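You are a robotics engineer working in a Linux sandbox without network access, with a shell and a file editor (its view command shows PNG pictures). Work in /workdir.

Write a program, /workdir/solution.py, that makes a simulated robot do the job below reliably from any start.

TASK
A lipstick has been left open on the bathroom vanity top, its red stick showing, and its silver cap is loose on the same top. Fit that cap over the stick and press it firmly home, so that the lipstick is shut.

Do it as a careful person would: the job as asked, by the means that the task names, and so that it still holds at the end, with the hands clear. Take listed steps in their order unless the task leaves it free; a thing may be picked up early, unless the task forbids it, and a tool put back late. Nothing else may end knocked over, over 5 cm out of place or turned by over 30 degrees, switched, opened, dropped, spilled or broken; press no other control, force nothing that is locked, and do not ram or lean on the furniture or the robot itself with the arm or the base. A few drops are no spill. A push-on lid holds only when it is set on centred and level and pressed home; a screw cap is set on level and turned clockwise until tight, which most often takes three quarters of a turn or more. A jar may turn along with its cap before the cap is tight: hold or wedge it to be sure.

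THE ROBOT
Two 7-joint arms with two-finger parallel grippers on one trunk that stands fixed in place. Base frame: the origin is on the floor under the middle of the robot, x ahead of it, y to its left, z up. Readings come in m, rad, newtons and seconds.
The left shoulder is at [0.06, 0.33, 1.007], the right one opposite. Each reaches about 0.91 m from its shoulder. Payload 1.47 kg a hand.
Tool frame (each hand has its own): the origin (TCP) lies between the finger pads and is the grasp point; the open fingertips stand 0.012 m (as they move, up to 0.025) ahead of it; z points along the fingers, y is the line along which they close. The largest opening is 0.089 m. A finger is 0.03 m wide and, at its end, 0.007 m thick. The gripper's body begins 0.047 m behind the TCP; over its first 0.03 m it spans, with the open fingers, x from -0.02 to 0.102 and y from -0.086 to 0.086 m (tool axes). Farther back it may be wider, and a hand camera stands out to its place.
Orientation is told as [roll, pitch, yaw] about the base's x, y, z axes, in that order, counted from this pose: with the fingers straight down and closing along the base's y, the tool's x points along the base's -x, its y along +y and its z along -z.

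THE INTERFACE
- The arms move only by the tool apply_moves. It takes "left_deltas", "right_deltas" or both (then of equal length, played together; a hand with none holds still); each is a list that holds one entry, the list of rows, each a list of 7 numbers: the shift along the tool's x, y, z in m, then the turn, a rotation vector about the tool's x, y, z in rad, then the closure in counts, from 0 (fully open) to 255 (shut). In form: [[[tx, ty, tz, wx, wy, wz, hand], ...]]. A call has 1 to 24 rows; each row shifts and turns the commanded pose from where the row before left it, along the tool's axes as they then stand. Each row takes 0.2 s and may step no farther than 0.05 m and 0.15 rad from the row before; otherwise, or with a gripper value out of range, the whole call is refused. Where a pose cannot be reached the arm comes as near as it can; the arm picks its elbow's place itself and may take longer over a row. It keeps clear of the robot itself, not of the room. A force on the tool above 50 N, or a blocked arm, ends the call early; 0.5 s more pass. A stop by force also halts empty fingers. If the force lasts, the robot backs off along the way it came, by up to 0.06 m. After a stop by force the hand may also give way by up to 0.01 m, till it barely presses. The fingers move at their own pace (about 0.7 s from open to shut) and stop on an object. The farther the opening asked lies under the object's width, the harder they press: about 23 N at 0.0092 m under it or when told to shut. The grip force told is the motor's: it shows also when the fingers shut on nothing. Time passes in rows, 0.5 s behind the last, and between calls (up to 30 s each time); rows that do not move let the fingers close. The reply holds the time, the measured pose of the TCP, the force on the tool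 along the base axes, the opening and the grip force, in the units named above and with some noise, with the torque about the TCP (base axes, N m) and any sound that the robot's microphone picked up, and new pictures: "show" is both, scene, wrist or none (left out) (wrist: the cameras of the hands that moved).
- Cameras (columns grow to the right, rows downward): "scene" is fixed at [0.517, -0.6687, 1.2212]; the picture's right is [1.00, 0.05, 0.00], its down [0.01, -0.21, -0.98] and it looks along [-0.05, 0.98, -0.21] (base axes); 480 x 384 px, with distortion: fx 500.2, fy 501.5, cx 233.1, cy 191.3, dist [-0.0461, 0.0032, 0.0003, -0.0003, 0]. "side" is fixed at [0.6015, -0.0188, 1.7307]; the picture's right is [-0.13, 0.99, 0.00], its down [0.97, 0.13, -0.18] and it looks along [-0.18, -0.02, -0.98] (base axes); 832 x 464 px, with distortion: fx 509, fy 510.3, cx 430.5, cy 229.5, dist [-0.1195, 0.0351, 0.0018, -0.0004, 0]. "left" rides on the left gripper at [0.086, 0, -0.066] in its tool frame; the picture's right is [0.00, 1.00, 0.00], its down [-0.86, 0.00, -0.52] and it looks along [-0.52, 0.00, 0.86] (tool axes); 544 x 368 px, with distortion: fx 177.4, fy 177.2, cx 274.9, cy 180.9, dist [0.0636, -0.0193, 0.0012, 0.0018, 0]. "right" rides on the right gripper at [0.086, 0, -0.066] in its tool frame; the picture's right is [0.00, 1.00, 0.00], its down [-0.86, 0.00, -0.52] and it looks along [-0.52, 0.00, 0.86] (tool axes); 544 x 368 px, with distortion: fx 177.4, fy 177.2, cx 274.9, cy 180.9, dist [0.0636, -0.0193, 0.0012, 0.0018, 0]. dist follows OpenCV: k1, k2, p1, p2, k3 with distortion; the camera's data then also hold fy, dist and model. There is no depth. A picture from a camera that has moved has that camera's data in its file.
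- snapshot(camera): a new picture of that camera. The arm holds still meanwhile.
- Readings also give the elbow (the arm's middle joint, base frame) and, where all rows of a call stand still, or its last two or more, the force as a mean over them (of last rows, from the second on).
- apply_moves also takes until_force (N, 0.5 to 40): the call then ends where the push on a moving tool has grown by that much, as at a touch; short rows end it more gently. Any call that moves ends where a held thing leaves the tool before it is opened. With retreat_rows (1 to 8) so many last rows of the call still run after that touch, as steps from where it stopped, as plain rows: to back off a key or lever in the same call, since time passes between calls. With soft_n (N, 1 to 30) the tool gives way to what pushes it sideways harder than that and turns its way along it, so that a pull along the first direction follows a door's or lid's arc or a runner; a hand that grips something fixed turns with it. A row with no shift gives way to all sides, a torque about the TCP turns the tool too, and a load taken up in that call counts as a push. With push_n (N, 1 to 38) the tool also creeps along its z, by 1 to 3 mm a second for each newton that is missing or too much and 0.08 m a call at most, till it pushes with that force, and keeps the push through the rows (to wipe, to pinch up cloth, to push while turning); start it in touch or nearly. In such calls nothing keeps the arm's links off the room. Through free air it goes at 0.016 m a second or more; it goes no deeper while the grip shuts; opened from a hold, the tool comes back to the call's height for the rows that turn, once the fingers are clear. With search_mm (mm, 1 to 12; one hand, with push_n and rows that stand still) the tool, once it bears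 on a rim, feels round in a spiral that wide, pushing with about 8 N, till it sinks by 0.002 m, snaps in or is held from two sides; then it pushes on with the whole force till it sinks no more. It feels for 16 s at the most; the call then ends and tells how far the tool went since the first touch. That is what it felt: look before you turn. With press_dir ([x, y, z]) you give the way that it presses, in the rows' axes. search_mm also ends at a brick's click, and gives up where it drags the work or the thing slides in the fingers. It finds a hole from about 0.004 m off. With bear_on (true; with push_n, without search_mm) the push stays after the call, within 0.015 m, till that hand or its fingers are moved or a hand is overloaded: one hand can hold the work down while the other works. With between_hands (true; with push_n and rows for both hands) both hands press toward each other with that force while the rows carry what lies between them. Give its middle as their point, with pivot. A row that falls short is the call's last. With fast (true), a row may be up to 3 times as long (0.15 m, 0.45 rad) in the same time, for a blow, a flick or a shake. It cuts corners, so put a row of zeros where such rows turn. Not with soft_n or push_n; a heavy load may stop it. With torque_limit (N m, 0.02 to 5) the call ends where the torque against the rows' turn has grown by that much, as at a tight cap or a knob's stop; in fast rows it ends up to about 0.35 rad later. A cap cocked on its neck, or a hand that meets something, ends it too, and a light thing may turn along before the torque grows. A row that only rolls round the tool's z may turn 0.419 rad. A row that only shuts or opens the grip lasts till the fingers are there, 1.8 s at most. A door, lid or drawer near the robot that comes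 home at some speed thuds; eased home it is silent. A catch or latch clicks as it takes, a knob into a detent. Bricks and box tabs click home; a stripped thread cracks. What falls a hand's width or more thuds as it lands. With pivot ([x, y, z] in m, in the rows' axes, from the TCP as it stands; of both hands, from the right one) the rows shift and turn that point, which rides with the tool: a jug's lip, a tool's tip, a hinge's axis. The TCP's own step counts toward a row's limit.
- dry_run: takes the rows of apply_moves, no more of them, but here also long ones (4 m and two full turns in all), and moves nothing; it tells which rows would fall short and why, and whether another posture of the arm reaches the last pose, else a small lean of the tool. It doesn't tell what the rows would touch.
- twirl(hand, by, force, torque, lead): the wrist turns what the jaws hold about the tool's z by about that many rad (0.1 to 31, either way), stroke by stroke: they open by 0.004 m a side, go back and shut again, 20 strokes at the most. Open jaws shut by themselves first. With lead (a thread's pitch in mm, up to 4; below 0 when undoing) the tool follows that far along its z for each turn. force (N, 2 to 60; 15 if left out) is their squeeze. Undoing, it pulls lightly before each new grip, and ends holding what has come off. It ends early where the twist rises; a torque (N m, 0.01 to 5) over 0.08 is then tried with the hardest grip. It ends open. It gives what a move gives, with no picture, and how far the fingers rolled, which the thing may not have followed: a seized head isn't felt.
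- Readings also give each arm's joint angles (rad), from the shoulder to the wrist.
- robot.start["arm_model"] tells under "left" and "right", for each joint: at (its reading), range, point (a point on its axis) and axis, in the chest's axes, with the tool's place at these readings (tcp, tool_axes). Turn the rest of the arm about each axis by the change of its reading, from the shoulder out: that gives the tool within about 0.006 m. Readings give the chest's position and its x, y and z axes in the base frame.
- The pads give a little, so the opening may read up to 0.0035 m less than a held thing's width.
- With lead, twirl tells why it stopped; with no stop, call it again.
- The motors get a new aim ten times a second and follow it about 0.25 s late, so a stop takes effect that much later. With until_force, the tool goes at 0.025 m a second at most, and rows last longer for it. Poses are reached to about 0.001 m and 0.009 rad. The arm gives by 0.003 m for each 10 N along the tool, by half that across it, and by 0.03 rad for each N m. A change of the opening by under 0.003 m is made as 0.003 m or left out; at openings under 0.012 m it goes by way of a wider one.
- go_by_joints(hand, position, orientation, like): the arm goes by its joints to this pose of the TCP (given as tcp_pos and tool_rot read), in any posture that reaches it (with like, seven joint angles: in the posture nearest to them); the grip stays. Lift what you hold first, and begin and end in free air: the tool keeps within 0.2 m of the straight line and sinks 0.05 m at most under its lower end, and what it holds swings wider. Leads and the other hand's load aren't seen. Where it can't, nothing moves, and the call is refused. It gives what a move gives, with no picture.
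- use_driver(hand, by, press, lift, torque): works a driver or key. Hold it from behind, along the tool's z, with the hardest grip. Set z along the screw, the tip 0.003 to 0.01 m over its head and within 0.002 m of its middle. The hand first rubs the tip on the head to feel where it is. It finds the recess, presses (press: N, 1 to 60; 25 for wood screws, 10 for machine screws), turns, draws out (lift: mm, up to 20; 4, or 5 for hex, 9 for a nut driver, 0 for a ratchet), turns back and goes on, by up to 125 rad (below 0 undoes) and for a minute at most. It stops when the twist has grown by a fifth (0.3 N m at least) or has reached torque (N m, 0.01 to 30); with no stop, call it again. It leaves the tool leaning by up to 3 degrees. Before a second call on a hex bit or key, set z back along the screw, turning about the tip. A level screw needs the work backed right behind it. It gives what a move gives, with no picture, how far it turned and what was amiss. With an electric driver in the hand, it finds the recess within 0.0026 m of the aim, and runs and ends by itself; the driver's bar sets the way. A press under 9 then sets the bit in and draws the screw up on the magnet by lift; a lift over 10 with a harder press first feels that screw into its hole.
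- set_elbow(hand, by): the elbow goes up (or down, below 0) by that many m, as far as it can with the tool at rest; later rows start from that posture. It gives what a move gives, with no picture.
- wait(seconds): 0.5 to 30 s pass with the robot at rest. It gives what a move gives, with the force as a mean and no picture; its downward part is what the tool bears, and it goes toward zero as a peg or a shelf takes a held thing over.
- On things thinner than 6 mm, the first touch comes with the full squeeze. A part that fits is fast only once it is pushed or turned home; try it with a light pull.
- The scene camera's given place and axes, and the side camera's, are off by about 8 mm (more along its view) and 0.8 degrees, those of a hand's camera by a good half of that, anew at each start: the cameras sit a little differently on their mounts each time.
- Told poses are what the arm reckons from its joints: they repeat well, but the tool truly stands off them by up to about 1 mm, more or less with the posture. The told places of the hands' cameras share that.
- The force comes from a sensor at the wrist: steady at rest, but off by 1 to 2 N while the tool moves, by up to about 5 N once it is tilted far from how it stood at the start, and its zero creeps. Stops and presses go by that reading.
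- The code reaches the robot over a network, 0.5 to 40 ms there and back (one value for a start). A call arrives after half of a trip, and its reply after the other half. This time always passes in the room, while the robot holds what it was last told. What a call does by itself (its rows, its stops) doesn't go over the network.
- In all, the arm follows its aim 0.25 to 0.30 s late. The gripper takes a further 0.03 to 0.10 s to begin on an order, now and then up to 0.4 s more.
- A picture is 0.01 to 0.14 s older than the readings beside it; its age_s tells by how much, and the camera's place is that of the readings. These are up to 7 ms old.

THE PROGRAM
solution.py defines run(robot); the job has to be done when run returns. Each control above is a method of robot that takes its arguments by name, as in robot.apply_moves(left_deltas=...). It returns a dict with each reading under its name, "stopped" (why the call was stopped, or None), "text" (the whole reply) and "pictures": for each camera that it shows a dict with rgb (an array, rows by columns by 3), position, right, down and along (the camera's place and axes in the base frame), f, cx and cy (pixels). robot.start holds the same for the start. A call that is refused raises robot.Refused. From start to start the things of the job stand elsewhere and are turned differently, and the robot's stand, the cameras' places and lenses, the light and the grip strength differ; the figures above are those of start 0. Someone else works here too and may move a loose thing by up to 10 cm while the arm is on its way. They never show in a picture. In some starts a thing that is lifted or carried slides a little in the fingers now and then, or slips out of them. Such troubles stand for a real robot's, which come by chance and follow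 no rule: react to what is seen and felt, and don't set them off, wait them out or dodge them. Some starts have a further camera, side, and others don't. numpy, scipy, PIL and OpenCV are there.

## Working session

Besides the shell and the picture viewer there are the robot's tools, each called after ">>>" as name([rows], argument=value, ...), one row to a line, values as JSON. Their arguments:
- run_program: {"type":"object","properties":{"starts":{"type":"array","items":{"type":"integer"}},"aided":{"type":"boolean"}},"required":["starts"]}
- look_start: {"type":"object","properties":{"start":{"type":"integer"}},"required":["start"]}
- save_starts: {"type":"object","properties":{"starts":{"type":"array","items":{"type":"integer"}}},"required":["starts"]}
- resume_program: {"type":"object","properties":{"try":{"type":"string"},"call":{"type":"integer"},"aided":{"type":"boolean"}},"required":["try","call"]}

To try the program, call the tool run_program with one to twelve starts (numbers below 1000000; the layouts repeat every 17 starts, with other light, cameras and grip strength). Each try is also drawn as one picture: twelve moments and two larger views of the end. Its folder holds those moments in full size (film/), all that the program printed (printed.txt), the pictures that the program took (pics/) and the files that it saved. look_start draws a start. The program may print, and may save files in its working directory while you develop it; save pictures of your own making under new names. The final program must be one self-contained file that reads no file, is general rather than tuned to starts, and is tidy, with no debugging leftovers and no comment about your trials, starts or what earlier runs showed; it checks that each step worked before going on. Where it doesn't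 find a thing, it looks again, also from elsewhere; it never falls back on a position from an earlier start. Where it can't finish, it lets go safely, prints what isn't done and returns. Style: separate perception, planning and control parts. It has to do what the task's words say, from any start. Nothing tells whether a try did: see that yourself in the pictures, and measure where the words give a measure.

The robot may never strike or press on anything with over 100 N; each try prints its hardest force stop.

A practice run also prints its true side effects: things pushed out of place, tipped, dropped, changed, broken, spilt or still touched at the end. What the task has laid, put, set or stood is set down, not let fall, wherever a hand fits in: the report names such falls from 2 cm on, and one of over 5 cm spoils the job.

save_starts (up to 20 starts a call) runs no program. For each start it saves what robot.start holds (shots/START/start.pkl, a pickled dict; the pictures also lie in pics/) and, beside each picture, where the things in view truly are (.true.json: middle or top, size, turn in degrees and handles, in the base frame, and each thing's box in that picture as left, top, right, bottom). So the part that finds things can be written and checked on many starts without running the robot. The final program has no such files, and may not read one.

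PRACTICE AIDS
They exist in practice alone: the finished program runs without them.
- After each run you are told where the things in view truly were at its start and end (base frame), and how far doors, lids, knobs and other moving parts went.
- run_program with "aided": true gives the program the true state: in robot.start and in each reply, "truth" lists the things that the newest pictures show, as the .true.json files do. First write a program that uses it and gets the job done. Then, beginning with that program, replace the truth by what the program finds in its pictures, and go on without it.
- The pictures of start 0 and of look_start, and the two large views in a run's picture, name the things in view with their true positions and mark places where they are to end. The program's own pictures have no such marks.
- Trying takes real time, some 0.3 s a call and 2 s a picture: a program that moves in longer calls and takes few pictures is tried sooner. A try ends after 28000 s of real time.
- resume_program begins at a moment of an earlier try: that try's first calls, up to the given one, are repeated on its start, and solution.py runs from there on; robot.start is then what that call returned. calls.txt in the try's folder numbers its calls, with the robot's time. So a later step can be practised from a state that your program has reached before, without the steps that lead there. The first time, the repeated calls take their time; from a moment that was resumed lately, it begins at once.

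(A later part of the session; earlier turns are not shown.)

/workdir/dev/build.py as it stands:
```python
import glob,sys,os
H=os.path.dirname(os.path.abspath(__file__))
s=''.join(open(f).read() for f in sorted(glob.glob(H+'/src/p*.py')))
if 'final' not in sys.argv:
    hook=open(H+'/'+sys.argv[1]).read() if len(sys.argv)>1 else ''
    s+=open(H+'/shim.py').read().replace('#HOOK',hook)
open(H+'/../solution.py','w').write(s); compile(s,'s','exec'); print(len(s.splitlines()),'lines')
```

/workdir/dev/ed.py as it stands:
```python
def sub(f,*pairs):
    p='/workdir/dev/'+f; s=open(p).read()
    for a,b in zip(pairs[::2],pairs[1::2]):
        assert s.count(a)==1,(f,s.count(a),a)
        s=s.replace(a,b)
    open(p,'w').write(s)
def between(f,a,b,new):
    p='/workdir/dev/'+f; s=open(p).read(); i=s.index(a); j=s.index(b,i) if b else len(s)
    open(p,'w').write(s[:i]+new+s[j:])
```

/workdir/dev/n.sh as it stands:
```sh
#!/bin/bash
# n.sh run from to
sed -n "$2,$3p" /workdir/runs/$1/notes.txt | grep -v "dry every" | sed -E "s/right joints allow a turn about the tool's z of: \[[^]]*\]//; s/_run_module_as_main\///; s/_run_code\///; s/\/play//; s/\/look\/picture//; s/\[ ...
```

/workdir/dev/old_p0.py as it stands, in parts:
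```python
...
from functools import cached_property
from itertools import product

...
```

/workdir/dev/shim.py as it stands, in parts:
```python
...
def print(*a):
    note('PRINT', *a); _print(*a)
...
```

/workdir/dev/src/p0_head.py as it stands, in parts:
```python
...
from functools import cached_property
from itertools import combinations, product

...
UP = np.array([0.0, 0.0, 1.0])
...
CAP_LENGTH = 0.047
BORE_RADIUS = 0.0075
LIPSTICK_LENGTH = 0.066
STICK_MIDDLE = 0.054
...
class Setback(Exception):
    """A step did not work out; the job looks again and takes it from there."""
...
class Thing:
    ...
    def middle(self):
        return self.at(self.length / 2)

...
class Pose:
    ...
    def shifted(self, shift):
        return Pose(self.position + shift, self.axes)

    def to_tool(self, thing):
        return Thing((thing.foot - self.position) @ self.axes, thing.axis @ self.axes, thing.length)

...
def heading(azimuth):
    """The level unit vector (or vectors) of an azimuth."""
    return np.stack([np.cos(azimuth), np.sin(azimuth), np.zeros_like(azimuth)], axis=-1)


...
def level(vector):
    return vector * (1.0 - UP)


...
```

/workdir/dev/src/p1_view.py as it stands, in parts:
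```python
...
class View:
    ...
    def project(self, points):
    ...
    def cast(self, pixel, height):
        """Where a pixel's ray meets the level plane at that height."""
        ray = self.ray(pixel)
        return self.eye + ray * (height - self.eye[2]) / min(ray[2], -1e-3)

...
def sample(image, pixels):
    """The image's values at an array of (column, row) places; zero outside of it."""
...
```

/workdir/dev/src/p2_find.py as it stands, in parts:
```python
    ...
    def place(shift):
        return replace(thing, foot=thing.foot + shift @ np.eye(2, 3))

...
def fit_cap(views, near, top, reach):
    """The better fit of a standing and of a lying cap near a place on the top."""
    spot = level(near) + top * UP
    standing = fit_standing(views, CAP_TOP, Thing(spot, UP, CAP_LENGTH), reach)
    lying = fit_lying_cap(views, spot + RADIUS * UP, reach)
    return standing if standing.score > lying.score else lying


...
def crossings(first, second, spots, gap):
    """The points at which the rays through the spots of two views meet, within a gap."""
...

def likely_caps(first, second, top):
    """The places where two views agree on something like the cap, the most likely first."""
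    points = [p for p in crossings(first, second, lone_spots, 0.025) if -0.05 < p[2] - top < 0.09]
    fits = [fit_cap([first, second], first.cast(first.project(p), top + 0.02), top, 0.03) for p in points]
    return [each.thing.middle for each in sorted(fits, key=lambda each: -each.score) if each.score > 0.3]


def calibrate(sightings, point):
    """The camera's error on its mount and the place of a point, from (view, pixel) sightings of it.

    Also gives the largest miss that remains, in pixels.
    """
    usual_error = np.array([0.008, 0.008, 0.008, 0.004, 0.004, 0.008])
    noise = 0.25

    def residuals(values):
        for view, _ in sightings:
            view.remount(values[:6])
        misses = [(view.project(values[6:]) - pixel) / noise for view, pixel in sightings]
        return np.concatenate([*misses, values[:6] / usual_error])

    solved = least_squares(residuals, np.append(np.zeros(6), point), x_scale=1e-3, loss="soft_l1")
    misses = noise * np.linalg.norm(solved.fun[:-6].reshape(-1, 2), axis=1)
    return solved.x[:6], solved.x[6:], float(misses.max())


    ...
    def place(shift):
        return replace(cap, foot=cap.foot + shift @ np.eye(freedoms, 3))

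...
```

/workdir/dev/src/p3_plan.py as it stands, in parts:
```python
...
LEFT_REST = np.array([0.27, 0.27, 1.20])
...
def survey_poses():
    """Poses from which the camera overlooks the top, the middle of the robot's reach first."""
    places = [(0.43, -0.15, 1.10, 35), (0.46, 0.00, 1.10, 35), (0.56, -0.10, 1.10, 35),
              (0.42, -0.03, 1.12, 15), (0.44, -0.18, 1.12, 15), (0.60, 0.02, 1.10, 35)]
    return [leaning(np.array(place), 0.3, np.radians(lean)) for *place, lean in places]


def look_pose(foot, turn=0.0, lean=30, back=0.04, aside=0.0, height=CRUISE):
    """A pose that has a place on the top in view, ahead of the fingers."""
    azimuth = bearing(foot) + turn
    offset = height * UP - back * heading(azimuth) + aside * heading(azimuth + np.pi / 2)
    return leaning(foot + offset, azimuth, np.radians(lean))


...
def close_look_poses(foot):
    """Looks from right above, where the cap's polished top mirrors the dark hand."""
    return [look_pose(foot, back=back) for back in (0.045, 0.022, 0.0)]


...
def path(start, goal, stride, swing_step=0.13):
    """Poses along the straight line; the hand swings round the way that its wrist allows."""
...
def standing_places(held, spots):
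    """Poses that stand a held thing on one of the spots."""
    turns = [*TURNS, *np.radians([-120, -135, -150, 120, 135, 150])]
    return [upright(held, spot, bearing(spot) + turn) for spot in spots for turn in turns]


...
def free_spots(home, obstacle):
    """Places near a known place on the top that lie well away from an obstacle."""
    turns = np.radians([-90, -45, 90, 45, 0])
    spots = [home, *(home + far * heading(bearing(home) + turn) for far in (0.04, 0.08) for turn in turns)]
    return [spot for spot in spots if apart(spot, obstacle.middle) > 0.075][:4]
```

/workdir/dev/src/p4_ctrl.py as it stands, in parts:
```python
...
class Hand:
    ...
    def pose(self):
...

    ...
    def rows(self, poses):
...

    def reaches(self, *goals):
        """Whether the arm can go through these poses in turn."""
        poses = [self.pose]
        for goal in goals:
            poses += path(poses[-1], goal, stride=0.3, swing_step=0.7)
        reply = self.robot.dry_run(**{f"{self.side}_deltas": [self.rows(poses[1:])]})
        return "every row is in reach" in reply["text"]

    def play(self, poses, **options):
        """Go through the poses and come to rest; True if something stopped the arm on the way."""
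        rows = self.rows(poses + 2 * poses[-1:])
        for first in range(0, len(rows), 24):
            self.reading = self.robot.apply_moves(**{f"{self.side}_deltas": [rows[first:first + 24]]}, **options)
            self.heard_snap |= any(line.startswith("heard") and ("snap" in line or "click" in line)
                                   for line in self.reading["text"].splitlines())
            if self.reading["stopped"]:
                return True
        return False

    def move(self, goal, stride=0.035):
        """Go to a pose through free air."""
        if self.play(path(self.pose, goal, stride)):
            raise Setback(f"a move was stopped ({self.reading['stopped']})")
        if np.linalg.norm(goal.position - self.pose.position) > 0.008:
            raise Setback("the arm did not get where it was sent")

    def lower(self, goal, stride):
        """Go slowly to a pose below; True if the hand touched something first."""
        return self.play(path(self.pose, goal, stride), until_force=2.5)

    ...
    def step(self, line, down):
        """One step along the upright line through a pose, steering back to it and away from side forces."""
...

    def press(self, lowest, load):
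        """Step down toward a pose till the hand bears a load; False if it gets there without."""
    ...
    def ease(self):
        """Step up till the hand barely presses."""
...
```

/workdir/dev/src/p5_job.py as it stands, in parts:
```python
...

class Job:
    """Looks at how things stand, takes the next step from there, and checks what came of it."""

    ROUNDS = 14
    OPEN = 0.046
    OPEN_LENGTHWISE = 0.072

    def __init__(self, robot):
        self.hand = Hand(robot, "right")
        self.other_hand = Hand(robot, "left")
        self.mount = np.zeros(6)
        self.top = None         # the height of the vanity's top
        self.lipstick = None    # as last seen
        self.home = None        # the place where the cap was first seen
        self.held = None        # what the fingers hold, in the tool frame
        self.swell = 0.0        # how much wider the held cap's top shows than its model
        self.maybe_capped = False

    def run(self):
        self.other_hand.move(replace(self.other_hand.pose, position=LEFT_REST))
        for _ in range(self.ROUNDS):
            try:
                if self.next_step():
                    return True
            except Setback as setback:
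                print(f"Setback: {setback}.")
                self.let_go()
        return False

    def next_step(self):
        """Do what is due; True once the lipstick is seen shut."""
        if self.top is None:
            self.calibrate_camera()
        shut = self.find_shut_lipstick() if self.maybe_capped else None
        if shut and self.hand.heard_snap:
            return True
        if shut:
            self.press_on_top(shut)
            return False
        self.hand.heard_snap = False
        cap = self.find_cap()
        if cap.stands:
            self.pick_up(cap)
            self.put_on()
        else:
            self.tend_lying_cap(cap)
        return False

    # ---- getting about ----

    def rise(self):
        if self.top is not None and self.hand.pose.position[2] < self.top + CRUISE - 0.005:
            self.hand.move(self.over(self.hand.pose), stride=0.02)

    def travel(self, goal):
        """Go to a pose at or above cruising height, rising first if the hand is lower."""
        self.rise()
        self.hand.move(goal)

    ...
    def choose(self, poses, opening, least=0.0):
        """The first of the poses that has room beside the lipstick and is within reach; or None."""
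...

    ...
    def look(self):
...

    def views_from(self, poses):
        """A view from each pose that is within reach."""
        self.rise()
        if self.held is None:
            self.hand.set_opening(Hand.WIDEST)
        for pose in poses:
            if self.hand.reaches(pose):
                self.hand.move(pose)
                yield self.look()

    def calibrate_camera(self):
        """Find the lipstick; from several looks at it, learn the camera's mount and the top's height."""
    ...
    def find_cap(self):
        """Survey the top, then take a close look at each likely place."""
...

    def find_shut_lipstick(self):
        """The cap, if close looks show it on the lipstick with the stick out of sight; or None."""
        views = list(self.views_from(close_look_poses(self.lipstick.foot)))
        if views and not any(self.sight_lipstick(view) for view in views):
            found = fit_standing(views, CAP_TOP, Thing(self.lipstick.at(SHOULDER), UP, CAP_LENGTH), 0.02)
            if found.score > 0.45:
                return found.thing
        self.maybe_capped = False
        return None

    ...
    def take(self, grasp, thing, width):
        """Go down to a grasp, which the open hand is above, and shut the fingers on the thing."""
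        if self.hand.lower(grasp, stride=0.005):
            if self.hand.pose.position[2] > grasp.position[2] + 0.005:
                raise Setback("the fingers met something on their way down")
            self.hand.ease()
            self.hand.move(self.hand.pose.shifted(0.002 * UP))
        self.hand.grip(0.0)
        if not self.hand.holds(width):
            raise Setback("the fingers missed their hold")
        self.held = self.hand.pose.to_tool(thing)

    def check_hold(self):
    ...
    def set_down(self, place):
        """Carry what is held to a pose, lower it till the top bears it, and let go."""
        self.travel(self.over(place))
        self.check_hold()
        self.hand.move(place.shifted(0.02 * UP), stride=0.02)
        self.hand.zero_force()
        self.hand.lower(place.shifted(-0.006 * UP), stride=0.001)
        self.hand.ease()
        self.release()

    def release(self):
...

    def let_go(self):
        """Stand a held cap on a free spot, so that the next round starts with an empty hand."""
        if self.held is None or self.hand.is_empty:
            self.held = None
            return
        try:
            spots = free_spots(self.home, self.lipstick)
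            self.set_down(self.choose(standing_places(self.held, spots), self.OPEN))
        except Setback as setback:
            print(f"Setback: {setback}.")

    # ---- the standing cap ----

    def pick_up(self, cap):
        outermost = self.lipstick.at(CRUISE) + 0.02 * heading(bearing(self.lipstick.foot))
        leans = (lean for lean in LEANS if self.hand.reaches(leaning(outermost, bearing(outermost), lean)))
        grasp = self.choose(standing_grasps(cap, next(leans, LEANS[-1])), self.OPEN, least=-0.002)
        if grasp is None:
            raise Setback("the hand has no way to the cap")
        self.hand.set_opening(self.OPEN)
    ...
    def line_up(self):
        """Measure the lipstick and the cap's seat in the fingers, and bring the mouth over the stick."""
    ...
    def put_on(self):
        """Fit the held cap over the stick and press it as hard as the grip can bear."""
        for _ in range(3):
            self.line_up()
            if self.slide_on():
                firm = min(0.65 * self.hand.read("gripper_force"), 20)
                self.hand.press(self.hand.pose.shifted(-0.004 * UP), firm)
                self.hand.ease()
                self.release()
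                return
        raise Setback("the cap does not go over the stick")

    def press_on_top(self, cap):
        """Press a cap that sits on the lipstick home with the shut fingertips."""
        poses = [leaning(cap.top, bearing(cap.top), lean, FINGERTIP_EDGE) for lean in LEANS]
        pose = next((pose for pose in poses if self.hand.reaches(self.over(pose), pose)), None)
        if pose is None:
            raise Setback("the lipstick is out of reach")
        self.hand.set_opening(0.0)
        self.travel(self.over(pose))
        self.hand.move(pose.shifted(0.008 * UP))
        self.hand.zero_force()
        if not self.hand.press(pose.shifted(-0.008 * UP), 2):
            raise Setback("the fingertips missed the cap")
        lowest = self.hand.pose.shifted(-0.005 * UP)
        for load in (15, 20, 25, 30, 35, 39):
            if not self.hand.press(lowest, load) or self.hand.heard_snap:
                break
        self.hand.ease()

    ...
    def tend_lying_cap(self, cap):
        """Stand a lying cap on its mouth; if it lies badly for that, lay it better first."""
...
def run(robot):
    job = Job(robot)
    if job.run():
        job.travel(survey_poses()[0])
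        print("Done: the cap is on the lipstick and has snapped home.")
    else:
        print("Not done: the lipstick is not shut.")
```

View /workdir/view/a.png

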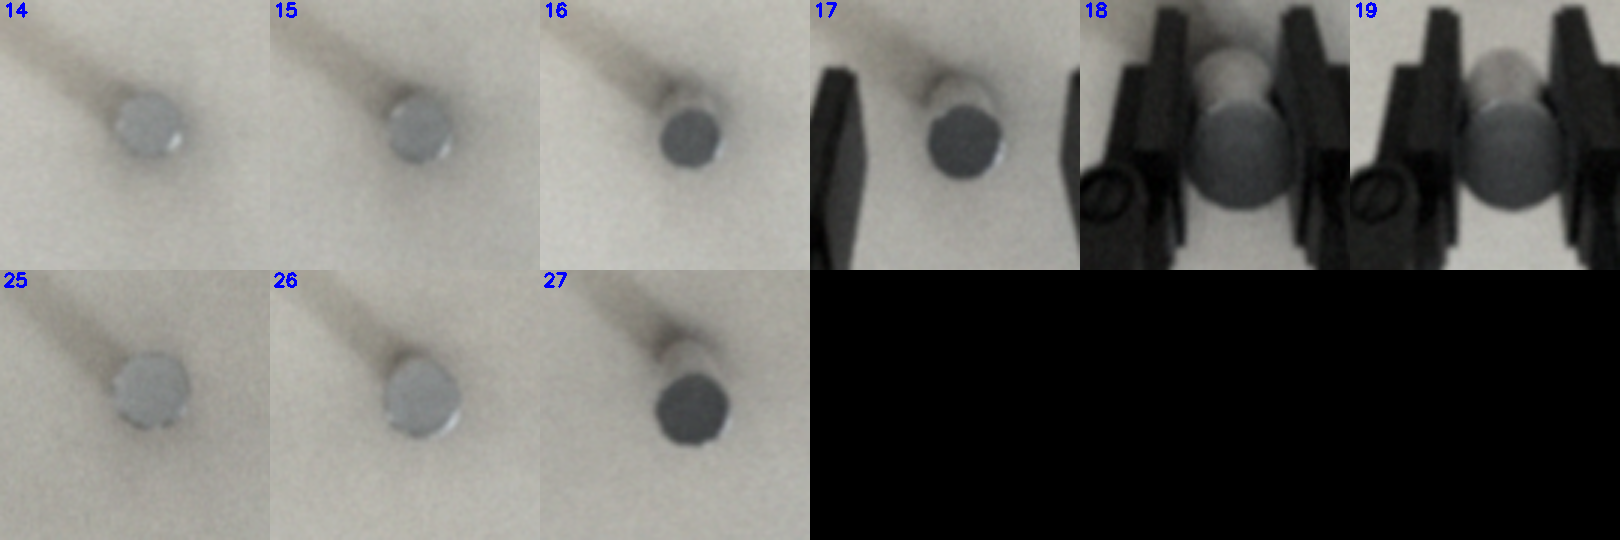

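```bash
cd /workdir/dev && cat ed.py && cat > e1.py <<'E'
from ed import *
sub('src/p0_head.py',"from itertools import combinations, product","from itertools import product","BORE_RADIUS = 0.0075\n","")
between('src/p2_find.py','def likely_caps','def calibrate','''def lies_on_plain_top(view, thing):
    """Whether the pale top shows nearly all round a thing, as it does not at a wall or an edge."""
    ring = thing.middle - thing.middle[2] * UP + thing.lowest * UP + 0.04 * heading(np.linspace(0, 2 * np.pi, 36))
    grey = sample(view.grey.image, view.project(ring))
    usual = max(np.median(grey), 0.85)
    return np.mean(np.abs(grey - usual) < 0.15 * usual) > 0.72


def likely_caps(first, second, top):
    """The places where two views agree on something like the cap, the most likely first."""
    points = [p for p in crossings(first, second, lone_spots, 0.025) if -0.05 < p[2] - top < 0.09]
    fits = [fit_cap([first, second], first.cast(first.project(p), top + 0.02), top, 0.03) for p in points]
    likely = [each for each in fits if each.score > (0.3 if each.thing.stands else 0.42)
              and all(lies_on_plain_top(view, each.thing.middle, top) for view in (first, second))]
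    return [each.thing.middle for each in sorted(likely, key=lambda each: -each.score)]


''')
sub('src/p2_find.py','''def lies_on_plain_top(view, thing):
    """Whether the pale top shows nearly all round a thing, as it does not at a wall or an edge."""
    ring = thing.middle - thing.middle[2] * UP + thing.lowest * UP + 0.04 * heading(np.linspace(0, 2 * np.pi, 36))
''','''def lies_on_plain_top(view, place, top):
    """Whether the pale top shows nearly all round a place, as it does not at a wall or an edge."""
    ring = level(place) + top * UP + 0.04 * heading(np.linspace(0, 2 * np.pi, 36))
''')
sub('src/p3_plan.py','''    """Looks from right above, where the cap's polished top mirrors the dark hand."""
    return [look_pose(foot, back=back) for back in (0.045, 0.022, 0.0)]''','''    """Looks from close by; in those from right above, the cap's polished top mirrors the dark hand."""
    return [look_pose(foot), look_pose(foot, back=0.0, aside=0.01), look_pose(foot, back=0.0, aside=-0.01)]''')
sub('src/p4_ctrl.py','''        reply = self.robot.dry_run(**{f"{self.side}_deltas": [self.rows(poses[1:])]})
        return "every row is in reach" in reply["text"]
''','''        return "every row is in reach" in self.send(self.robot.dry_run, self.rows(poses[1:]))["text"]
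''','''    def reaches(self''','''    def send(self, control, rows, **options):
        try:
            return control(**{f"{self.side}_deltas": [rows]}, **options)
        except self.robot.Refused as refusal:
            raise Setback(f"a call was refused ({refusal})") from refusal

    def reaches(self''','''            self.reading = self.robot.apply_moves(**{f"{self.side}_deltas": [rows[first:first + 24]]}, **options)
''','''            self.reading = self.send(self.robot.apply_moves, rows[first:first + 24], **options)
''','''    def move(self, goal, stride=0.035):
        """Go to a pose through free air."""
        if self.play(path(self.pose, goal, stride)):
''','''    def move(self, goal):
        """Go to a pose through free air, slowly enough to stop softly at anything in the way."""
        if self.play(path(self.pose, goal, stride=0.02), until_force=8):
''')
sub('src/p5_job.py',", stride=0.02)\n\n    def travel",")\n\n    def travel",
"self.hand.move(place.shifted(0.02 * UP), stride=0.02)","self.hand.move(place.shifted(0.02 * UP))",
'''        """A view from each pose that is within reach."""''','''        """A view from each pose that the hand can get to."""''',
'''            if self.hand.reaches(pose):
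                self.hand.move(pose)
                yield self.look()
''','''            if self.hand.reaches(pose) and self.hand.try_move(pose):
                yield self.look()
''')
sub('src/p4_ctrl.py','''    def lower(self''','''    def try_move(self, goal):
        """Go to a pose; if that fails, come back and say so."""
        start = self.pose
        try:
            self.move(goal)
            return True
        except Setback:
            self.move(start)
            return False

    def lower(self''')
sub('src/p5_job.py','''        self.swell = 0.0 ''','''        self.taken_at = None    # the pose in which they took it
        self.swell = 0.0 ''','''        self.held = self.hand.pose.to_tool(thing)
''','''        self.held, self.taken_at = self.hand.pose.to_tool(thing), self.hand.pose
''')
between('src/p5_job.py','    def let_go','    # ---- the standing','''    def let_go(self):
        """Set down what is held, on a free spot or else where it was taken, to go on with an empty hand."""
        if self.held is not None and not self.hand.is_empty:
            spots = free_spots(self.home, self.lipstick)
            self.set_down(self.choose(standing_places(self.held, spots), self.OPEN) or self.taken_at)
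        self.held = None

''')
between('src/p5_job.py','    def run(self)','    # ---- getting about','''    def run(self):
        """True if the lipstick is shut. Either way the hand ends empty and out of the way."""
        attempt(self.park_other_hand)
        done = any(attempt(self.next_step) for _ in range(self.ROUNDS))
        attempt(self.withdraw)
        return done

    def next_step(self):
        """Do what is due; True once the lipstick is seen shut and its cap was pressed home."""
        self.let_go()
        if self.top is None:
            self.calibrate_camera()
        capped = self.find_capped_lipstick() if self.maybe_capped else None
        if capped and self.is_home:
            return True
        if capped:
            self.press_on_top(capped)
            return False
        cap = self.find_cap()
        if cap.stands:
            self.pick_up(cap)
            self.put_on()
        else:
            self.tend_lying_cap(cap)
        return False

''')
sub('src/p5_job.py','''class Job:''','''def attempt(step):
    """A step's result, or None after a setback."""
    try:
        return step()
    except Setback as setback:
        print(f"Setback: {setback}.")
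        return None


class Job:''','''        self.maybe_capped = False

    def run''','''        self.maybe_capped = False
        self.is_home = False    # the cap snapped in, or bore the hardest press

    def run''','''    def rise(self):''','''    def park_other_hand(self):
        self.other_hand.move(replace(self.other_hand.pose, position=LEFT_REST))

    def withdraw(self):
        self.let_go()
        self.travel(survey_poses()[0])

    def rise(self):''','def find_shut_lipstick','def find_capped_lipstick','''        self.maybe_capped = False
        return None''','''        self.maybe_capped = self.is_home = False
        return None''','''        for _ in range(3):
            self.line_up()
''','''        self.hand.heard_snap = False
        for _ in range(3):
            self.line_up()
''','''                self.hand.ease()
                self.release()
                return
''','''                self.is_home = self.hand.heard_snap
                self.hand.ease()
                self.release()
                return
''','''        for load in (15, 20, 25, 30, 35, 39):
            if not self.hand.press(lowest, load) or self.hand.heard_snap:
                break
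''','''        self.hand.heard_snap = False
        for load in (15, 20, 25, 30, 35, 39):
            bears = self.hand.press(lowest, load)
            if self.hand.heard_snap or not bears:
                break
        self.is_home = self.hand.heard_snap or bears
''','''    job = Job(robot)
    if job.run():
        job.travel(survey_poses()[0])
        print("Done: the cap is on the lipstick and has snapped home.")''','''    if Job(robot).run():
        print("Done: the cap is on the lipstick and pressed home.")''')
E
python e1.py && python build.py && grep -n "stride" src/p5_job.py
```

```text
def sub(f,*pairs):
    p='/workdir/dev/'+f; s=open(p).read()
    for a,b in zip(pairs[::2],pairs[1::2]):
        assert s.count(a)==1,(f,s.count(a),a)
        s=s.replace(a,b)
    open(p,'w').write(s)
def between(f,a,b,new):
    p='/workdir/dev/'+f; s=open(p).read(); i=s.index(a); j=s.index(b,i) if b else len(s)
    open(p,'w').write(s[:i]+new+s[j:])
1209 lines
173:        if self.hand.lower(grasp, stride=0.005):
193:        self.hand.lower(place.shifted(-0.006 * UP), stride=0.001)
```

>>> run_program(starts=[1,4,5,6,7,8,9,10,11,12], aided=true)

```text
start 1: the program ran to its end; ended at 171 s after 115 calls; force stops 0; side effects: none; picture: runs/011_start1/film.png
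truly, at the start (base frame, m): lipstick middle [0.643, 0.064, 0.893], turned -170.0 degrees; lipstick cap middle [0.58, -0.04, 0.883], turned -90.0 degrees; vanity light switch middle [0.706, 0.283, 1.196], turned to -0.0 degrees (shut 0.0, open 44.0); left tip-out tray middle [0.473, -0.223, 0.717], turned to -0.0 degrees (shut 0.0, open 40.0); exhaust fan switch middle [0.754, 0.283, 1.196], turned to -0.0 degrees (shut 0.0, open 44.0)
truly, at the end (base frame, m): lipstick middle [0.642, 0.063, 0.893], turned -170.0 degrees; lipstick cap middle [0.642, 0.063, 0.91], turned -89.0 degrees; left tip-out tray middle [0.473, -0.223, 0.717], turned to -0.0 degrees (shut 0.0, open 40.0); vanity light switch middle [0.706, 0.283, 1.196], turned to -0.0 degrees (shut 0.0, open 44.0)
truly, parts that move: vanity light switch turns from 0 (shut) to 44 (open) degrees: -0 at the start, -0 to -0 on the way, -0 at the end; left tip-out tray turns from 0 (shut) to 40 (open) degrees: -0 at the start, -0 to -0 on the way, -0 at the end; exhaust fan switch turns from 0 (shut) to 44 (open) degrees: -0 at the start, -0 to -0 on the way, -0 at the end; hand soap bottle pump slides from 0 (shut) to 8 (open) mm: -0 at the start, -0 to -0 on the way, -0 at the end; left vanity drawer slides from 0 (shut) to 328 (open) mm: 0 at the start, 0 to 0 on the way, 0 at the end; basin stopper slides from 0 (shut) to 15 (open) mm: 0 at the start, 0 to 0 on the way, 0 at the end
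Done: the cap is on the lipstick and pressed home.
pics 22 t 170.7 real 210

start 4: the program ran to its end; ended at 159 s after 112 calls; force stops 0; side effects: none; picture: runs/011_start4/film.png
truly, at the start (base frame, m): lipstick middle [0.572, 0.002, 0.893], turned 14.0 degrees; vanity light switch middle [0.706, 0.233, 1.196], turned to -0.0 degrees (shut 0.0, open 44.0); lipstick cap middle [0.58, -0.09, 0.883], turned -90.0 degrees
truly, at the end (base frame, m): lipstick middle [0.57, 0.001, 0.893], turned 14.0 degrees; lipstick cap middle [0.57, 0.001, 0.91], turned -82.0 degrees; left tip-out tray middle [0.473, -0.273, 0.717], turned to -0.0 degrees (shut 0.0, open 40.0); vanity light switch middle [0.706, 0.233, 1.196], turned to -0.0 degrees (shut 0.0, open 44.0)
truly, parts that move: vanity light switch turns from 0 (shut) to 44 (open) degrees: -0 at the start, -0 to -0 on the way, -0 at the end; left tip-out tray turns from 0 (shut) to 40 (open) degrees: -0 at the start, -0 to -0 on the way, -0 at the end; left vanity drawer slides from 0 (shut) to 328 (open) mm: 0 at the start, 0 to 0 on the way, 0 at the end; hand soap bottle pump slides from 0 (shut) to 8 (open) mm: -0 at the start, -0 to -0 on the way, -0 at the end; basin stopper slides from 0 (shut) to 15 (open) mm: 0 at the start, 0 to 0 on the way, 0 at the end
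Done: the cap is on the lipstick and pressed home.
pics 22 t 159.1 real 192

start 5: the program ran to its end; ended at 167 s after 115 calls; force stops 0; side effects: none; picture: runs/011_start5/film.png
truly, at the start (base frame, m): lipstick middle [0.613, 0.077, 0.893], turned 136.0 degrees; vanity light switch middle [0.706, 0.283, 1.196], turned to -0.0 degrees (shut 0.0, open 44.0); lipstick cap middle [0.58, -0.04, 0.883], turned -90.0 degrees; exhaust fan switch middle [0.754, 0.283, 1.196], turned to -0.0 degrees (shut 0.0, open 44.0)
truly, at the end (base frame, m): lipstick middle [0.612, 0.076, 0.893], turned 136.0 degrees; lipstick cap middle [0.612, 0.076, 0.91], turned -83.0 degrees; left tip-out tray middle [0.473, -0.223, 0.717], turned to -0.0 degrees (shut 0.0, open 40.0); vanity light switch middle [0.706, 0.283, 1.196], turned to -0.0 degrees (shut 0.0, open 44.0)
truly, parts that move: vanity light switch turns from 0 (shut) to 44 (open) degrees: -0 at the start, -0 to -0 on the way, -0 at the end; exhaust fan switch turns from 0 (shut) to 44 (open) degrees: -0 at the start, -0 to -0 on the way, -0 at the end; left tip-out tray turns from 0 (shut) to 40 (open) degrees: -0 at the start, -0 to -0 on the way, -0 at the end; left vanity drawer slides from 0 (shut) to 328 (open) mm: 0 at the start, 0 to 0 on the way, 0 at the end; basin stopper slides from 0 (shut) to 15 (open) mm: 0 at the start, 0 to 0 on the way, 0 at the end
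Done: the cap is on the lipstick and pressed home.
pics 22 t 166.6 real 202

start 6: the program ran to its end; ended at 162 s after 117 calls; force stops 0; side effects: none; picture: runs/011_start6/film.png
truly, at the start (base frame, m): lipstick middle [0.554, 0.026, 0.893], turned -27.0 degrees; vanity light switch middle [0.706, 0.283, 1.196], turned to -0.0 degrees (shut 0.0, open 44.0); lipstick cap middle [0.58, -0.04, 0.883], turned -90.0 degrees; exhaust fan switch middle [0.754, 0.283, 1.196], turned to -0.0 degrees (shut 0.0, open 44.0); left tip-out tray middle [0.473, -0.223, 0.717], turned to -0.0 degrees (shut 0.0, open 40.0)
truly, at the end (base frame, m): lipstick middle [0.555, 0.026, 0.893], turned -26.0 degrees; lipstick cap middle [0.555, 0.026, 0.91], turned -103.0 degrees; left tip-out tray middle [0.473, -0.223, 0.717], turned to -0.0 degrees (shut 0.0, open 40.0); vanity light switch middle [0.706, 0.283, 1.196], turned to -0.0 degrees (shut 0.0, open 44.0)
truly, parts that move: vanity light switch turns from 0 (shut) to 44 (open) degrees: -0 at the start, -0 to -0 on the way, -0 at the end; exhaust fan switch turns from 0 (shut) to 44 (open) degrees: -0 at the start, -0 to -0 on the way, -0 at the end; left tip-out tray turns from 0 (shut) to 40 (open) degrees: -0 at the start, -0 to -0 on the way, -0 at the end; left vanity drawer slides from 0 (shut) to 328 (open) mm: 0 at the start, 0 to 0 on the way, 0 at the end; hand soap bottle pump slides from 0 (shut) to 8 (open) mm: -0 at the start, -0 to -0 on the way, -0 at the end; basin stopper slides from 0 (shut) to 15 (open) mm: 0 at the start, 0 to 0 on the way, 0 at the end
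Done: the cap is on the lipstick and pressed home.
pics 23 t 162.5 real 200

start 7: the program ran to its end; ended at 185 s after 117 calls; force stops 0; side effects: none; picture: runs/011_start7/film.png
truly, at the start (base frame, m): lipstick middle [0.729, 0.04, 0.893], turned -179.0 degrees; vanity light switch middle [0.706, 0.283, 1.196], turned to -0.0 degrees (shut 0.0, open 44.0); lipstick cap middle [0.58, -0.04, 0.883], turned -90.0 degrees; exhaust fan switch middle [0.754, 0.283, 1.196], turned to -0.0 degrees (shut 0.0, open 44.0)
truly, at the end (base frame, m): lipstick middle [0.729, 0.039, 0.893], turned -180.0 degrees; left tip-out tray middle [0.473, -0.223, 0.717], turned to -0.0 degrees (shut 0.0, open 40.0); lipstick cap middle [0.729, 0.039, 0.91], turned -90.0 degrees; vanity light switch middle [0.706, 0.283, 1.196], turned to -0.0 degrees (shut 0.0, open 44.0)
truly, parts that move: vanity light switch turns from 0 (shut) to 44 (open) degrees: -0 at the start, -0 to -0 on the way, -0 at the end; exhaust fan switch turns from 0 (shut) to 44 (open) degrees: -0 at the start, -0 to -0 on the way, -0 at the end; left tip-out tray turns from 0 (shut) to 40 (open) degrees: -0 at the start, -0 to -0 on the way, -0 at the end; hand soap bottle pump slides from 0 (shut) to 8 (open) mm: -0 at the start, -0 to -0 on the way, -0 at the end; left vanity drawer slides from 0 (shut) to 328 (open) mm: 0 at the start, 0 to 0 on the way, 0 at the end; basin stopper slides from 0 (shut) to 15 (open) mm: 0 at the start, 0 to 0 on the way, 0 at the end
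Done: the cap is on the lipstick and pressed home.
pics 22 t 185.1 real 223

start 8: the program ran to its end; ended at 178 s after 117 calls; force stops 0; side effects: none; picture: runs/011_start8/film.png
truly, at the start (base frame, m): lipstick middle [0.671, 0.048, 0.893], turned 61.0 degrees; lipstick cap middle [0.53, 0.01, 0.883], turned -90.0 degrees; vanity light switch middle [0.656, 0.333, 1.196], turned to -0.0 degrees (shut 0.0, open 44.0); exhaust fan switch middle [0.704, 0.333, 1.196], turned to -0.0 degrees (shut 0.0, open 44.0); left tip-out tray middle [0.423, -0.173, 0.717], turned to -0.0 degrees (shut 0.0, open 40.0)
truly, at the end (base frame, m): lipstick middle [0.671, 0.048, 0.893], turned 60.0 degrees; lipstick cap middle [0.671, 0.048, 0.91], turned -96.0 degrees; left tip-out tray middle [0.423, -0.173, 0.717], turned to -0.0 degrees (shut 0.0, open 40.0); vanity light switch middle [0.656, 0.333, 1.196], turned to -0.0 degrees (shut 0.0, open 44.0); exhaust fan switch middle [0.704, 0.333, 1.196], turned to -0.0 degrees (shut 0.0, open 44.0)
truly, parts that move: vanity light switch turns from 0 (shut) to 44 (open) degrees: -0 at the start, -0 to -0 on the way, -0 at the end; exhaust fan switch turns from 0 (shut) to 44 (open) degrees: -0 at the start, -0 to -0 on the way, -0 at the end; left tip-out tray turns from 0 (shut) to 40 (open) degrees: -0 at the start, -0 to -0 on the way, -0 at the end; left vanity drawer slides from 0 (shut) to 328 (open) mm: 0 at the start, 0 to 0 on the way, 0 at the end; basin stopper slides from 0 (shut) to 15 (open) mm: 0 at the start, 0 to 0 on the way, 0 at the end
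Done: the cap is on the lipstick and pressed home.
pics 22 t 177.9 real 220

start 9: the program ran to its end; ended at 176 s after 117 calls; force stops 0; side effects: none; picture: runs/011_start9/film.png
truly, at the start (base frame, m): lipstick middle [0.698, 0.043, 0.893], turned -65.0 degrees; lipstick cap middle [0.58, -0.04, 0.883], turned -90.0 degrees; vanity light switch middle [0.706, 0.283, 1.196], turned to -0.0 degrees (shut 0.0, open 44.0); exhaust fan switch middle [0.754, 0.283, 1.196], turned to -0.0 degrees (shut 0.0, open 44.0); left tip-out tray middle [0.473, -0.222, 0.717], turned to -0.0 degrees (shut 0.0, open 40.0)
truly, at the end (base frame, m): lipstick middle [0.698, 0.042, 0.893], turned -65.0 degrees; lipstick cap middle [0.698, 0.042, 0.91], turned -89.0 degrees; left tip-out tray middle [0.473, -0.222, 0.717], turned to -0.0 degrees (shut 0.0, open 40.0); vanity light switch middle [0.706, 0.283, 1.196], turned to -0.0 degrees (shut 0.0, open 44.0)
truly, parts that move: vanity light switch turns from 0 (shut) to 44 (open) degrees: -0 at the start, -0 to -0 on the way, -0 at the end; exhaust fan switch turns from 0 (shut) to 44 (open) degrees: -0 at the start, -0 to -0 on the way, -0 at the end; left tip-out tray turns from 0 (shut) to 40 (open) degrees: -0 at the start, -0 to -0 on the way, -0 at the end; hand soap bottle pump slides from 0 (shut) to 8 (open) mm: -0 at the start, -0 to -0 on the way, -0 at the end; left vanity drawer slides from 0 (shut) to 328 (open) mm: 0 at the start, 0 to 0 on the way, 0 at the end; basin stopper slides from 0 (shut) to 15 (open) mm: 0 at the start, 0 to 0 on the way, 0 at the end
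Done: the cap is on the lipstick and pressed home.
pics 22 t 176.1 real 210

start 10: the program ran to its end; ended at 171 s after 118 calls; force stops 0; side effects: none; picture: runs/011_start10/film.png
truly, at the start (base frame, m): lipstick middle [0.637, 0.057, 0.893], turned 101.0 degrees; vanity light switch middle [0.706, 0.283, 1.196], turned to -0.0 degrees (shut 0.0, open 44.0); lipstick cap middle [0.58, -0.04, 0.883], turned -90.0 degrees; exhaust fan switch middle [0.754, 0.283, 1.196], turned to -0.0 degrees (shut 0.0, open 44.0)
truly, at the end (base frame, m): lipstick middle [0.636, 0.056, 0.893], turned 100.0 degrees; lipstick cap middle [0.636, 0.056, 0.91], turned -89.0 degrees; left tip-out tray middle [0.473, -0.223, 0.717], turned to -0.0 degrees (shut 0.0, open 40.0); vanity light switch middle [0.706, 0.283, 1.196], turned to -0.0 degrees (shut 0.0, open 44.0)
truly, parts that move: vanity light switch turns from 0 (shut) to 44 (open) degrees: -0 at the start, -0 to -0 on the way, -0 at the end; exhaust fan switch turns from 0 (shut) to 44 (open) degrees: -0 at the start, -0 to -0 on the way, -0 at the end; left tip-out tray turns from 0 (shut) to 40 (open) degrees: -0 at the start, -0 to -0 on the way, -0 at the end; left vanity drawer slides from 0 (shut) to 328 (open) mm: 0 at the start, 0 to 0 on the way, 0 at the end; basin stopper slides from 0 (shut) to 15 (open) mm: 0 at the start, 0 to 0 on the way, 0 at the end
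Done: the cap is on the lipstick and pressed home.
pics 22 t 171.5 real 205

start 11: the program ran to its end; ended at 1056 s after 441 calls; force stops 0; side effects: lipstick red/cap tipped; picture: runs/011_start11/film.png
truly, at the start (base frame, m): lipstick middle [0.533, 0.053, 0.893], turned 17.0 degrees; lipstick cap middle [0.58, 0.01, 0.883], turned -90.0 degrees
truly, at the end (base frame, m): lipstick middle [0.533, 0.053, 0.893], turned 17.0 degrees; lipstick cap middle [0.607, 0.032, 0.871], turned -57.0 degrees; left tip-out tray middle [0.473, -0.173, 0.717], turned to -0.0 degrees (shut 0.0, open 40.0)
truly, parts that move: left tip-out tray turns from 0 (shut) to 40 (open) degrees: -0 at the start, -0 to -0 on the way, -0 at the end; hand soap bottle pump slides from 0 (shut) to 8 (open) mm: -0 at the start, -0 to -0 on the way, -0 at the end; left vanity drawer slides from 0 (shut) to 328 (open) mm: 0 at the start, 0 to 0 on the way, 0 at the end; basin stopper slides from 0 (shut) to 15 (open) mm: 0 at the start, 0 to 0 on the way, 0 at the end; faucet lever turns from 0 (shut) to 25 (open) degrees: -0 at the start, -0 to -0 on the way, -0 at the end
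Setback: the lipstick did not show from enough sides.
Setback: a move was stopped (stopped in row 3 (right hand): the held thing left the tool; the commanded pose is now the measured one).
Setback: a move was stopped (stopped in row 4 (right hand): the held thing left the tool; the commanded pose is now the measured one).
Not done: the lipstick is not shut.
pics 96 t 1056.3 real 1254

start 12: the program ran to its end; ended at 43 s after 110 calls; force stops 0; side effects: none; picture: runs/011_start12/film.png
truly, at the start (base frame, m): lipstick middle [0.698, 0.138, 0.893], turned -117.0 degrees; vanity light switch middle [0.656, 0.333, 1.196], turned to -0.0 degrees (shut 0.0, open 44.0); lipstick cap middle [0.53, 0.01, 0.883], turned -90.0 degrees; exhaust fan switch middle [0.704, 0.333, 1.196], turned to -0.0 degrees (shut 0.0, open 44.0)
truly, at the end (base frame, m): lipstick middle [0.698, 0.138, 0.893], turned -117.0 degrees; lipstick cap middle [0.53, 0.01, 0.883], turned -90.0 degrees; hand soap bottle middle [0.882, 0.169, 0.934], turned 145.0 degrees; hand soap bottle pump middle [0.888, 0.177, 1.039], slid to -0.0 (shut 0.0, open 0.008); left vanity drawer middle [0.576, 0.196, 0.706], slid to 0.0 (shut 0.0, open 0.328); vanity light switch middle [0.656, 0.333, 1.196], turned to -0.0 degrees (shut 0.0, open 44.0); exhaust fan switch middle [0.704, 0.333, 1.196], turned to -0.0 degrees (shut 0.0, open 44.0); left tip-out tray middle [0.423, -0.173, 0.717], turned to -0.0 degrees (shut 0.0, open 40.0)
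truly, parts that move: vanity light switch turns from 0 (shut) to 44 (open) degrees: -0 at the start, -0 to -0 on the way, -0 at the end; exhaust fan switch turns from 0 (shut) to 44 (open) degrees: -0 at the start, -0 to -0 on the way, -0 at the end; left tip-out tray turns from 0 (shut) to 40 (open) degrees: -0 at the start, -0 to -0 on the way, -0 at the end; hand soap bottle pump slides from 0 (shut) to 8 (open) mm: -0 at the start, -0 to -0 on the way, -0 at the end; left vanity drawer slides from 0 (shut) to 328 (open) mm: 0 at the start, 0 to 0 on the way, 0 at the end
Setback: the cap is nowhere to be seen.
Setback: the cap is nowhere to be seen.
Setback: the cap is nowhere to be seen.
Setback: the cap is nowhere to be seen.
Setback: the cap is nowhere to be seen.
Setback: the cap is nowhere to be seen.
Setback: the cap is nowhere to be seen.
Setback: the cap is nowhere to be seen.
Setback: the cap is nowhere to be seen.
Setback: the cap is nowhere to be seen.
Setback: the cap is nowhere to be seen.
Setback: the cap is nowhere to be seen.
Setback: the cap is nowhere to be seen.
Setback: the cap is nowhere to be seen.
Setback: the arm did not get where it was sent.
Not done: the lipstick is not shut.
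pics 7 t 43.4 real 51
```

```bash
cd /workdir/dev; ./n.sh 011_start12 1 60 260; grep -c . ../runs/011_start12/notes.txt; tail -4 ../runs/011_start12/notes.txt | cut -c1-300
```

```text
     3.5 attempt/park_other_hand/move/send [ 373.4 -117.5 1185.6] [0.0, 0.0, 0.0] el [ 0.06 -0.36  1.3 ] F [-0.09, 0.03, 0.07] op 0.0888 0.2
     8.8 calibrate_camera/try_move/move/send [ 423.9 -146.4 1109.3] [-0.005, 0.545, -2.529] el [-0.06 -0.38  1.27] F [-0.8, 0.2, 0.0] op 0.0888 0.0
    10.4 calibrate_camera/try_move/move/send [ 429.  -149.8 1100.1] [-0.003, 0.613, -2.845] el [-0.09 -0.35  1.26] F [-0.11, 0.24, 0.05] op 0.0888 0.0
  pic 0 attempt/calibrate_camera ('ick', [0.698, 0.138, 0.893], 0) ('cap', [0.53, 0.01, 0.883], 0)
    17.6 calibrate_camera/try_move/move/send [ 460.7   -0.6 1100.1] [-0.003, 0.613, -2.845] el [ 0.01 -0.31  1.3 ] F [-0.45, 0.39, -0.23] op 0.0888 0.1
  pic 1 attempt/calibrate_camera ('ick', [0.698, 0.138, 0.893], 0) ('cap', [0.53, 0.01, 0.883], 0)
= fit_standing T[696.99 137.8  857.07]^ s0.93 w-0.43
= fit_standing T[698.2  139.   857.07]^ s0.92 w-0.54
= triangulate_stick T[696.99 137.8  857.07]^
    25.8 calibrate_camera/try_move/move/send [ 615.7   79.1 1055.8] [0.005, 0.518, -2.506] el [ 0.21 -0.28  1.26] F [-0.34, 0.35, -0.22] op 0.0888 0.1
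  pic 2 attempt/calibrate_camera ('ick', [0.698, 0.138, 0.893], 0) ('cap', [0.53, 0.01, 0.883], 0)
= fit_standing T[697.13 138.58 857.07]^ s0.95 w-0.79
= find_stick T[697.13 138.58 857.07]^
    30.3 calibrate_camera/try_move/move/send [600.5  67.2 972.2] [-0.003, 0.52, -2.51] el [ 0.21 -0.28  1.26] F [-0.46, 0.49, -0.14] op 0.0888 0.0
  pic 3 attempt/calibrate_camera ('ick', [0.698, 0.138, 0.893], 0) ('cap', [0.53, 0.01, 0.883], 0)
= fit_standing T[696.73 138.96 857.07]^ s0.96 w-0.70
= find_stick T[696.73 138.96 857.07]^
    33.0 calibrate_camera/try_move/move/send [632.   90.7 971.8] [0.0, 0.874, -2.506] el [ 0.22 -0.25  1.25] F [-0.03, 0.44, 0.21] op 0.0888 0.0
  pic 4 attempt/calibrate_camera ('ick', [0.698, 0.138, 0.893], 0) ('cap', [0.53, 0.01, 0.883], 0)
= fit_standing T[698.38 139.49 857.07]^ s0.96 w-0.76
= find_stick T[698.38 139.49 857.07]^
    35.6 calibrate_camera/try_move/move/send [658.5 106.4 972.4] [0.002, 0.525, -3.107] el [ 0.23 -0.19  1.2 ] F [-0.08, 0.16, -0.14] op 0.0888 0.1
  pic 5 attempt/calibrate_camera ('ick', [0.698, 0.138, 0.893], 0) ('cap', [0.53, 0.01, 0.883], 0)
= fit_standing T[698.16 137.85 857.07]^ s0.94 w-1.21
= find_stick T[698.16 137.85 857.07]^
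    39.9 calibrate_camera/try_move/move/send [655.7 106.6 972.7] [0.0, 0.185, -2.506] el [ 0.29 -0.16  1.09] F [-0.26, 0.22, 0.07] op 0.0888 0.1
  pic 6 attempt/calibrate_camera ('ick', [0.698, 0.138, 0.893], 0) ('cap', [0.53, 0.01, 0.883], 0)
= fit_standing T[696.15 139.09 857.07]^ s0.92 w-0.40
= find_stick T[696.15 139.09 857.07]^
  dry right hand would fall short: row 1, 2 (row 1: joint 4 at its end (1 is at the shoulder); short by 0.005 m and 0.14 rad; another posture of the arm reaches the last pose)
  dry right hand would fall short: row 1 (row 1: joint 4 at its end (1 is at the shoulder); short by 0.006 m and 0.227 rad; another posture of the arm reaches the last pose)
= calibrate ([ 1.77 -7.91  0.21  2.04  2.84 -3.48], [695.68 137.29 913.45], 0.38012090192652487)
  dry right hand would fall short: row 1, 2 (row 1: joint 4 at its end (1 is at the shoulder); short by 0.163 m and 0.244 rad; another posture of the arm reaches the last pose)
  dry right hand would fall short: row 1, 2 (row 1: joint 4 at its end (1 is at the shoulder); short by 0.108 m and 0.227 rad; another posture of the arm reaches the last pose)
  dry right hand would fall short: row 1, 2 (row 1: joint 4 at its end (1 is at the shoulder); short by 0.109 m and 0.227 rad; another posture of the arm reaches the last pose)
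  dry right hand would fall short: row 1, 2 (row 1: joint 4 at its end (1 is at the shoulder); short by 0.127 m and 0.14 rad; another posture of the arm reaches the last pose)
  dry right hand would fall short: row 1, 2 (row 1: joint 4 at its end (1 is at the shoulder); short by 0.167 m and 0.14 rad; another posture of the arm reaches the last pose)
  dry right hand would fall short: row 1, 2 (row 1: joint 4 at its end (1 is at the shoulder); short by 0.06 m and 0.209 rad; another posture of the arm reaches the last pose)
PRINT Setback: the cap is nowhere to be seen.
  dry right hand would fall short: row 1, 2 (row 1: joint 4 at its end (1 is at the shoulder); short by 0.163 m and 0.244 rad; another posture of the arm reaches the last pose)
  dry right hand would fall short: row 1, 2 (row 1: joint 4 at its end (1 is at the shoulder); short by 0.108 m and 0.227 rad; another posture of the arm reaches the last pose)
  dry right hand would fall short: row 1, 2 (row 1: joint 4 at its end (1 is at the shoulder); short by 0.109 m and 0.227 rad; another posture of the arm reaches the last pose)
  dry right hand would fall short: row 1, 2 (row 1: joint 4 at its end (1 is at the shoulder); short by 0.127 m and 0.14 rad; another posture of the arm reaches the last pose)
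  dry right hand would fall short: row 1, 2 (row 1: joint 4 at its end (1 is at the shoulder); short by 0.167 m and 0.14 rad; another posture of the arm reaches the last pose)
  dry right hand would fall short: row 1, 2 (row 1: joint 4 at its end (1 is at the shoulder); short by 0.06 m and 0.209 rad; another posture of the arm reaches the last pose)
PRINT Setback: the cap is nowhere to be seen.
  dry right hand would fall short: row 1, 2 (row 1: joint 4 at its end (1 is at the shoulder); short by 0.163 m and 0.244 rad; another posture of the arm reaches the last pose)
  dry right hand would fall short: row 1, 2 (row 1: joint 4 at its end (1 is at the shoulder); short by 0.108 m and 0.227 rad; another posture of the arm reaches the last pose)
  dry right hand would fall short: row 1, 2 (row 1: joint 4 at its end (1 is at the shoulder); short by 0.109 m and 0.227 rad; another posture of the arm reaches the last pose)
  dry right hand would fall short: row 1, 2 (row 1: joint 4 at its end (1 is at the shoulder); short by 0.127 m and 0.14 rad; another posture of the arm reaches the last pose)
  dry right hand would fall short: row 1, 2 (row 1: joint 4 at its end (1 is at the shoulder); short by 0.167 m and 0.14 rad; another posture of the arm reaches the last pose)
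  dry right hand would fall short: row 1, 2 (row 1: joint 4 at its end (1 is at the shoulder); short by 0.06 m and 0.209 rad; another posture of the arm reaches the last pose)
PRINT Setback: the cap is nowhere to be seen.
140
PRINT Setback: the cap is nowhere to be seen.
    43.4 withdraw/travel/move/send [644.9  94.9 979.6] [-0.002, 0.195, -2.529] el [ 0.33 -0.21  1.06] F [0.2, 0.7, 0.0] op 0.0888 0.0 right hand out of reach, approached as far as the arm can: row 2 (row 2: joint 4 at its end (1 is at the shoul
PRINT Setback: the arm did not get where it was sent.
PRINT Not done: the lipstick is not shut.
```

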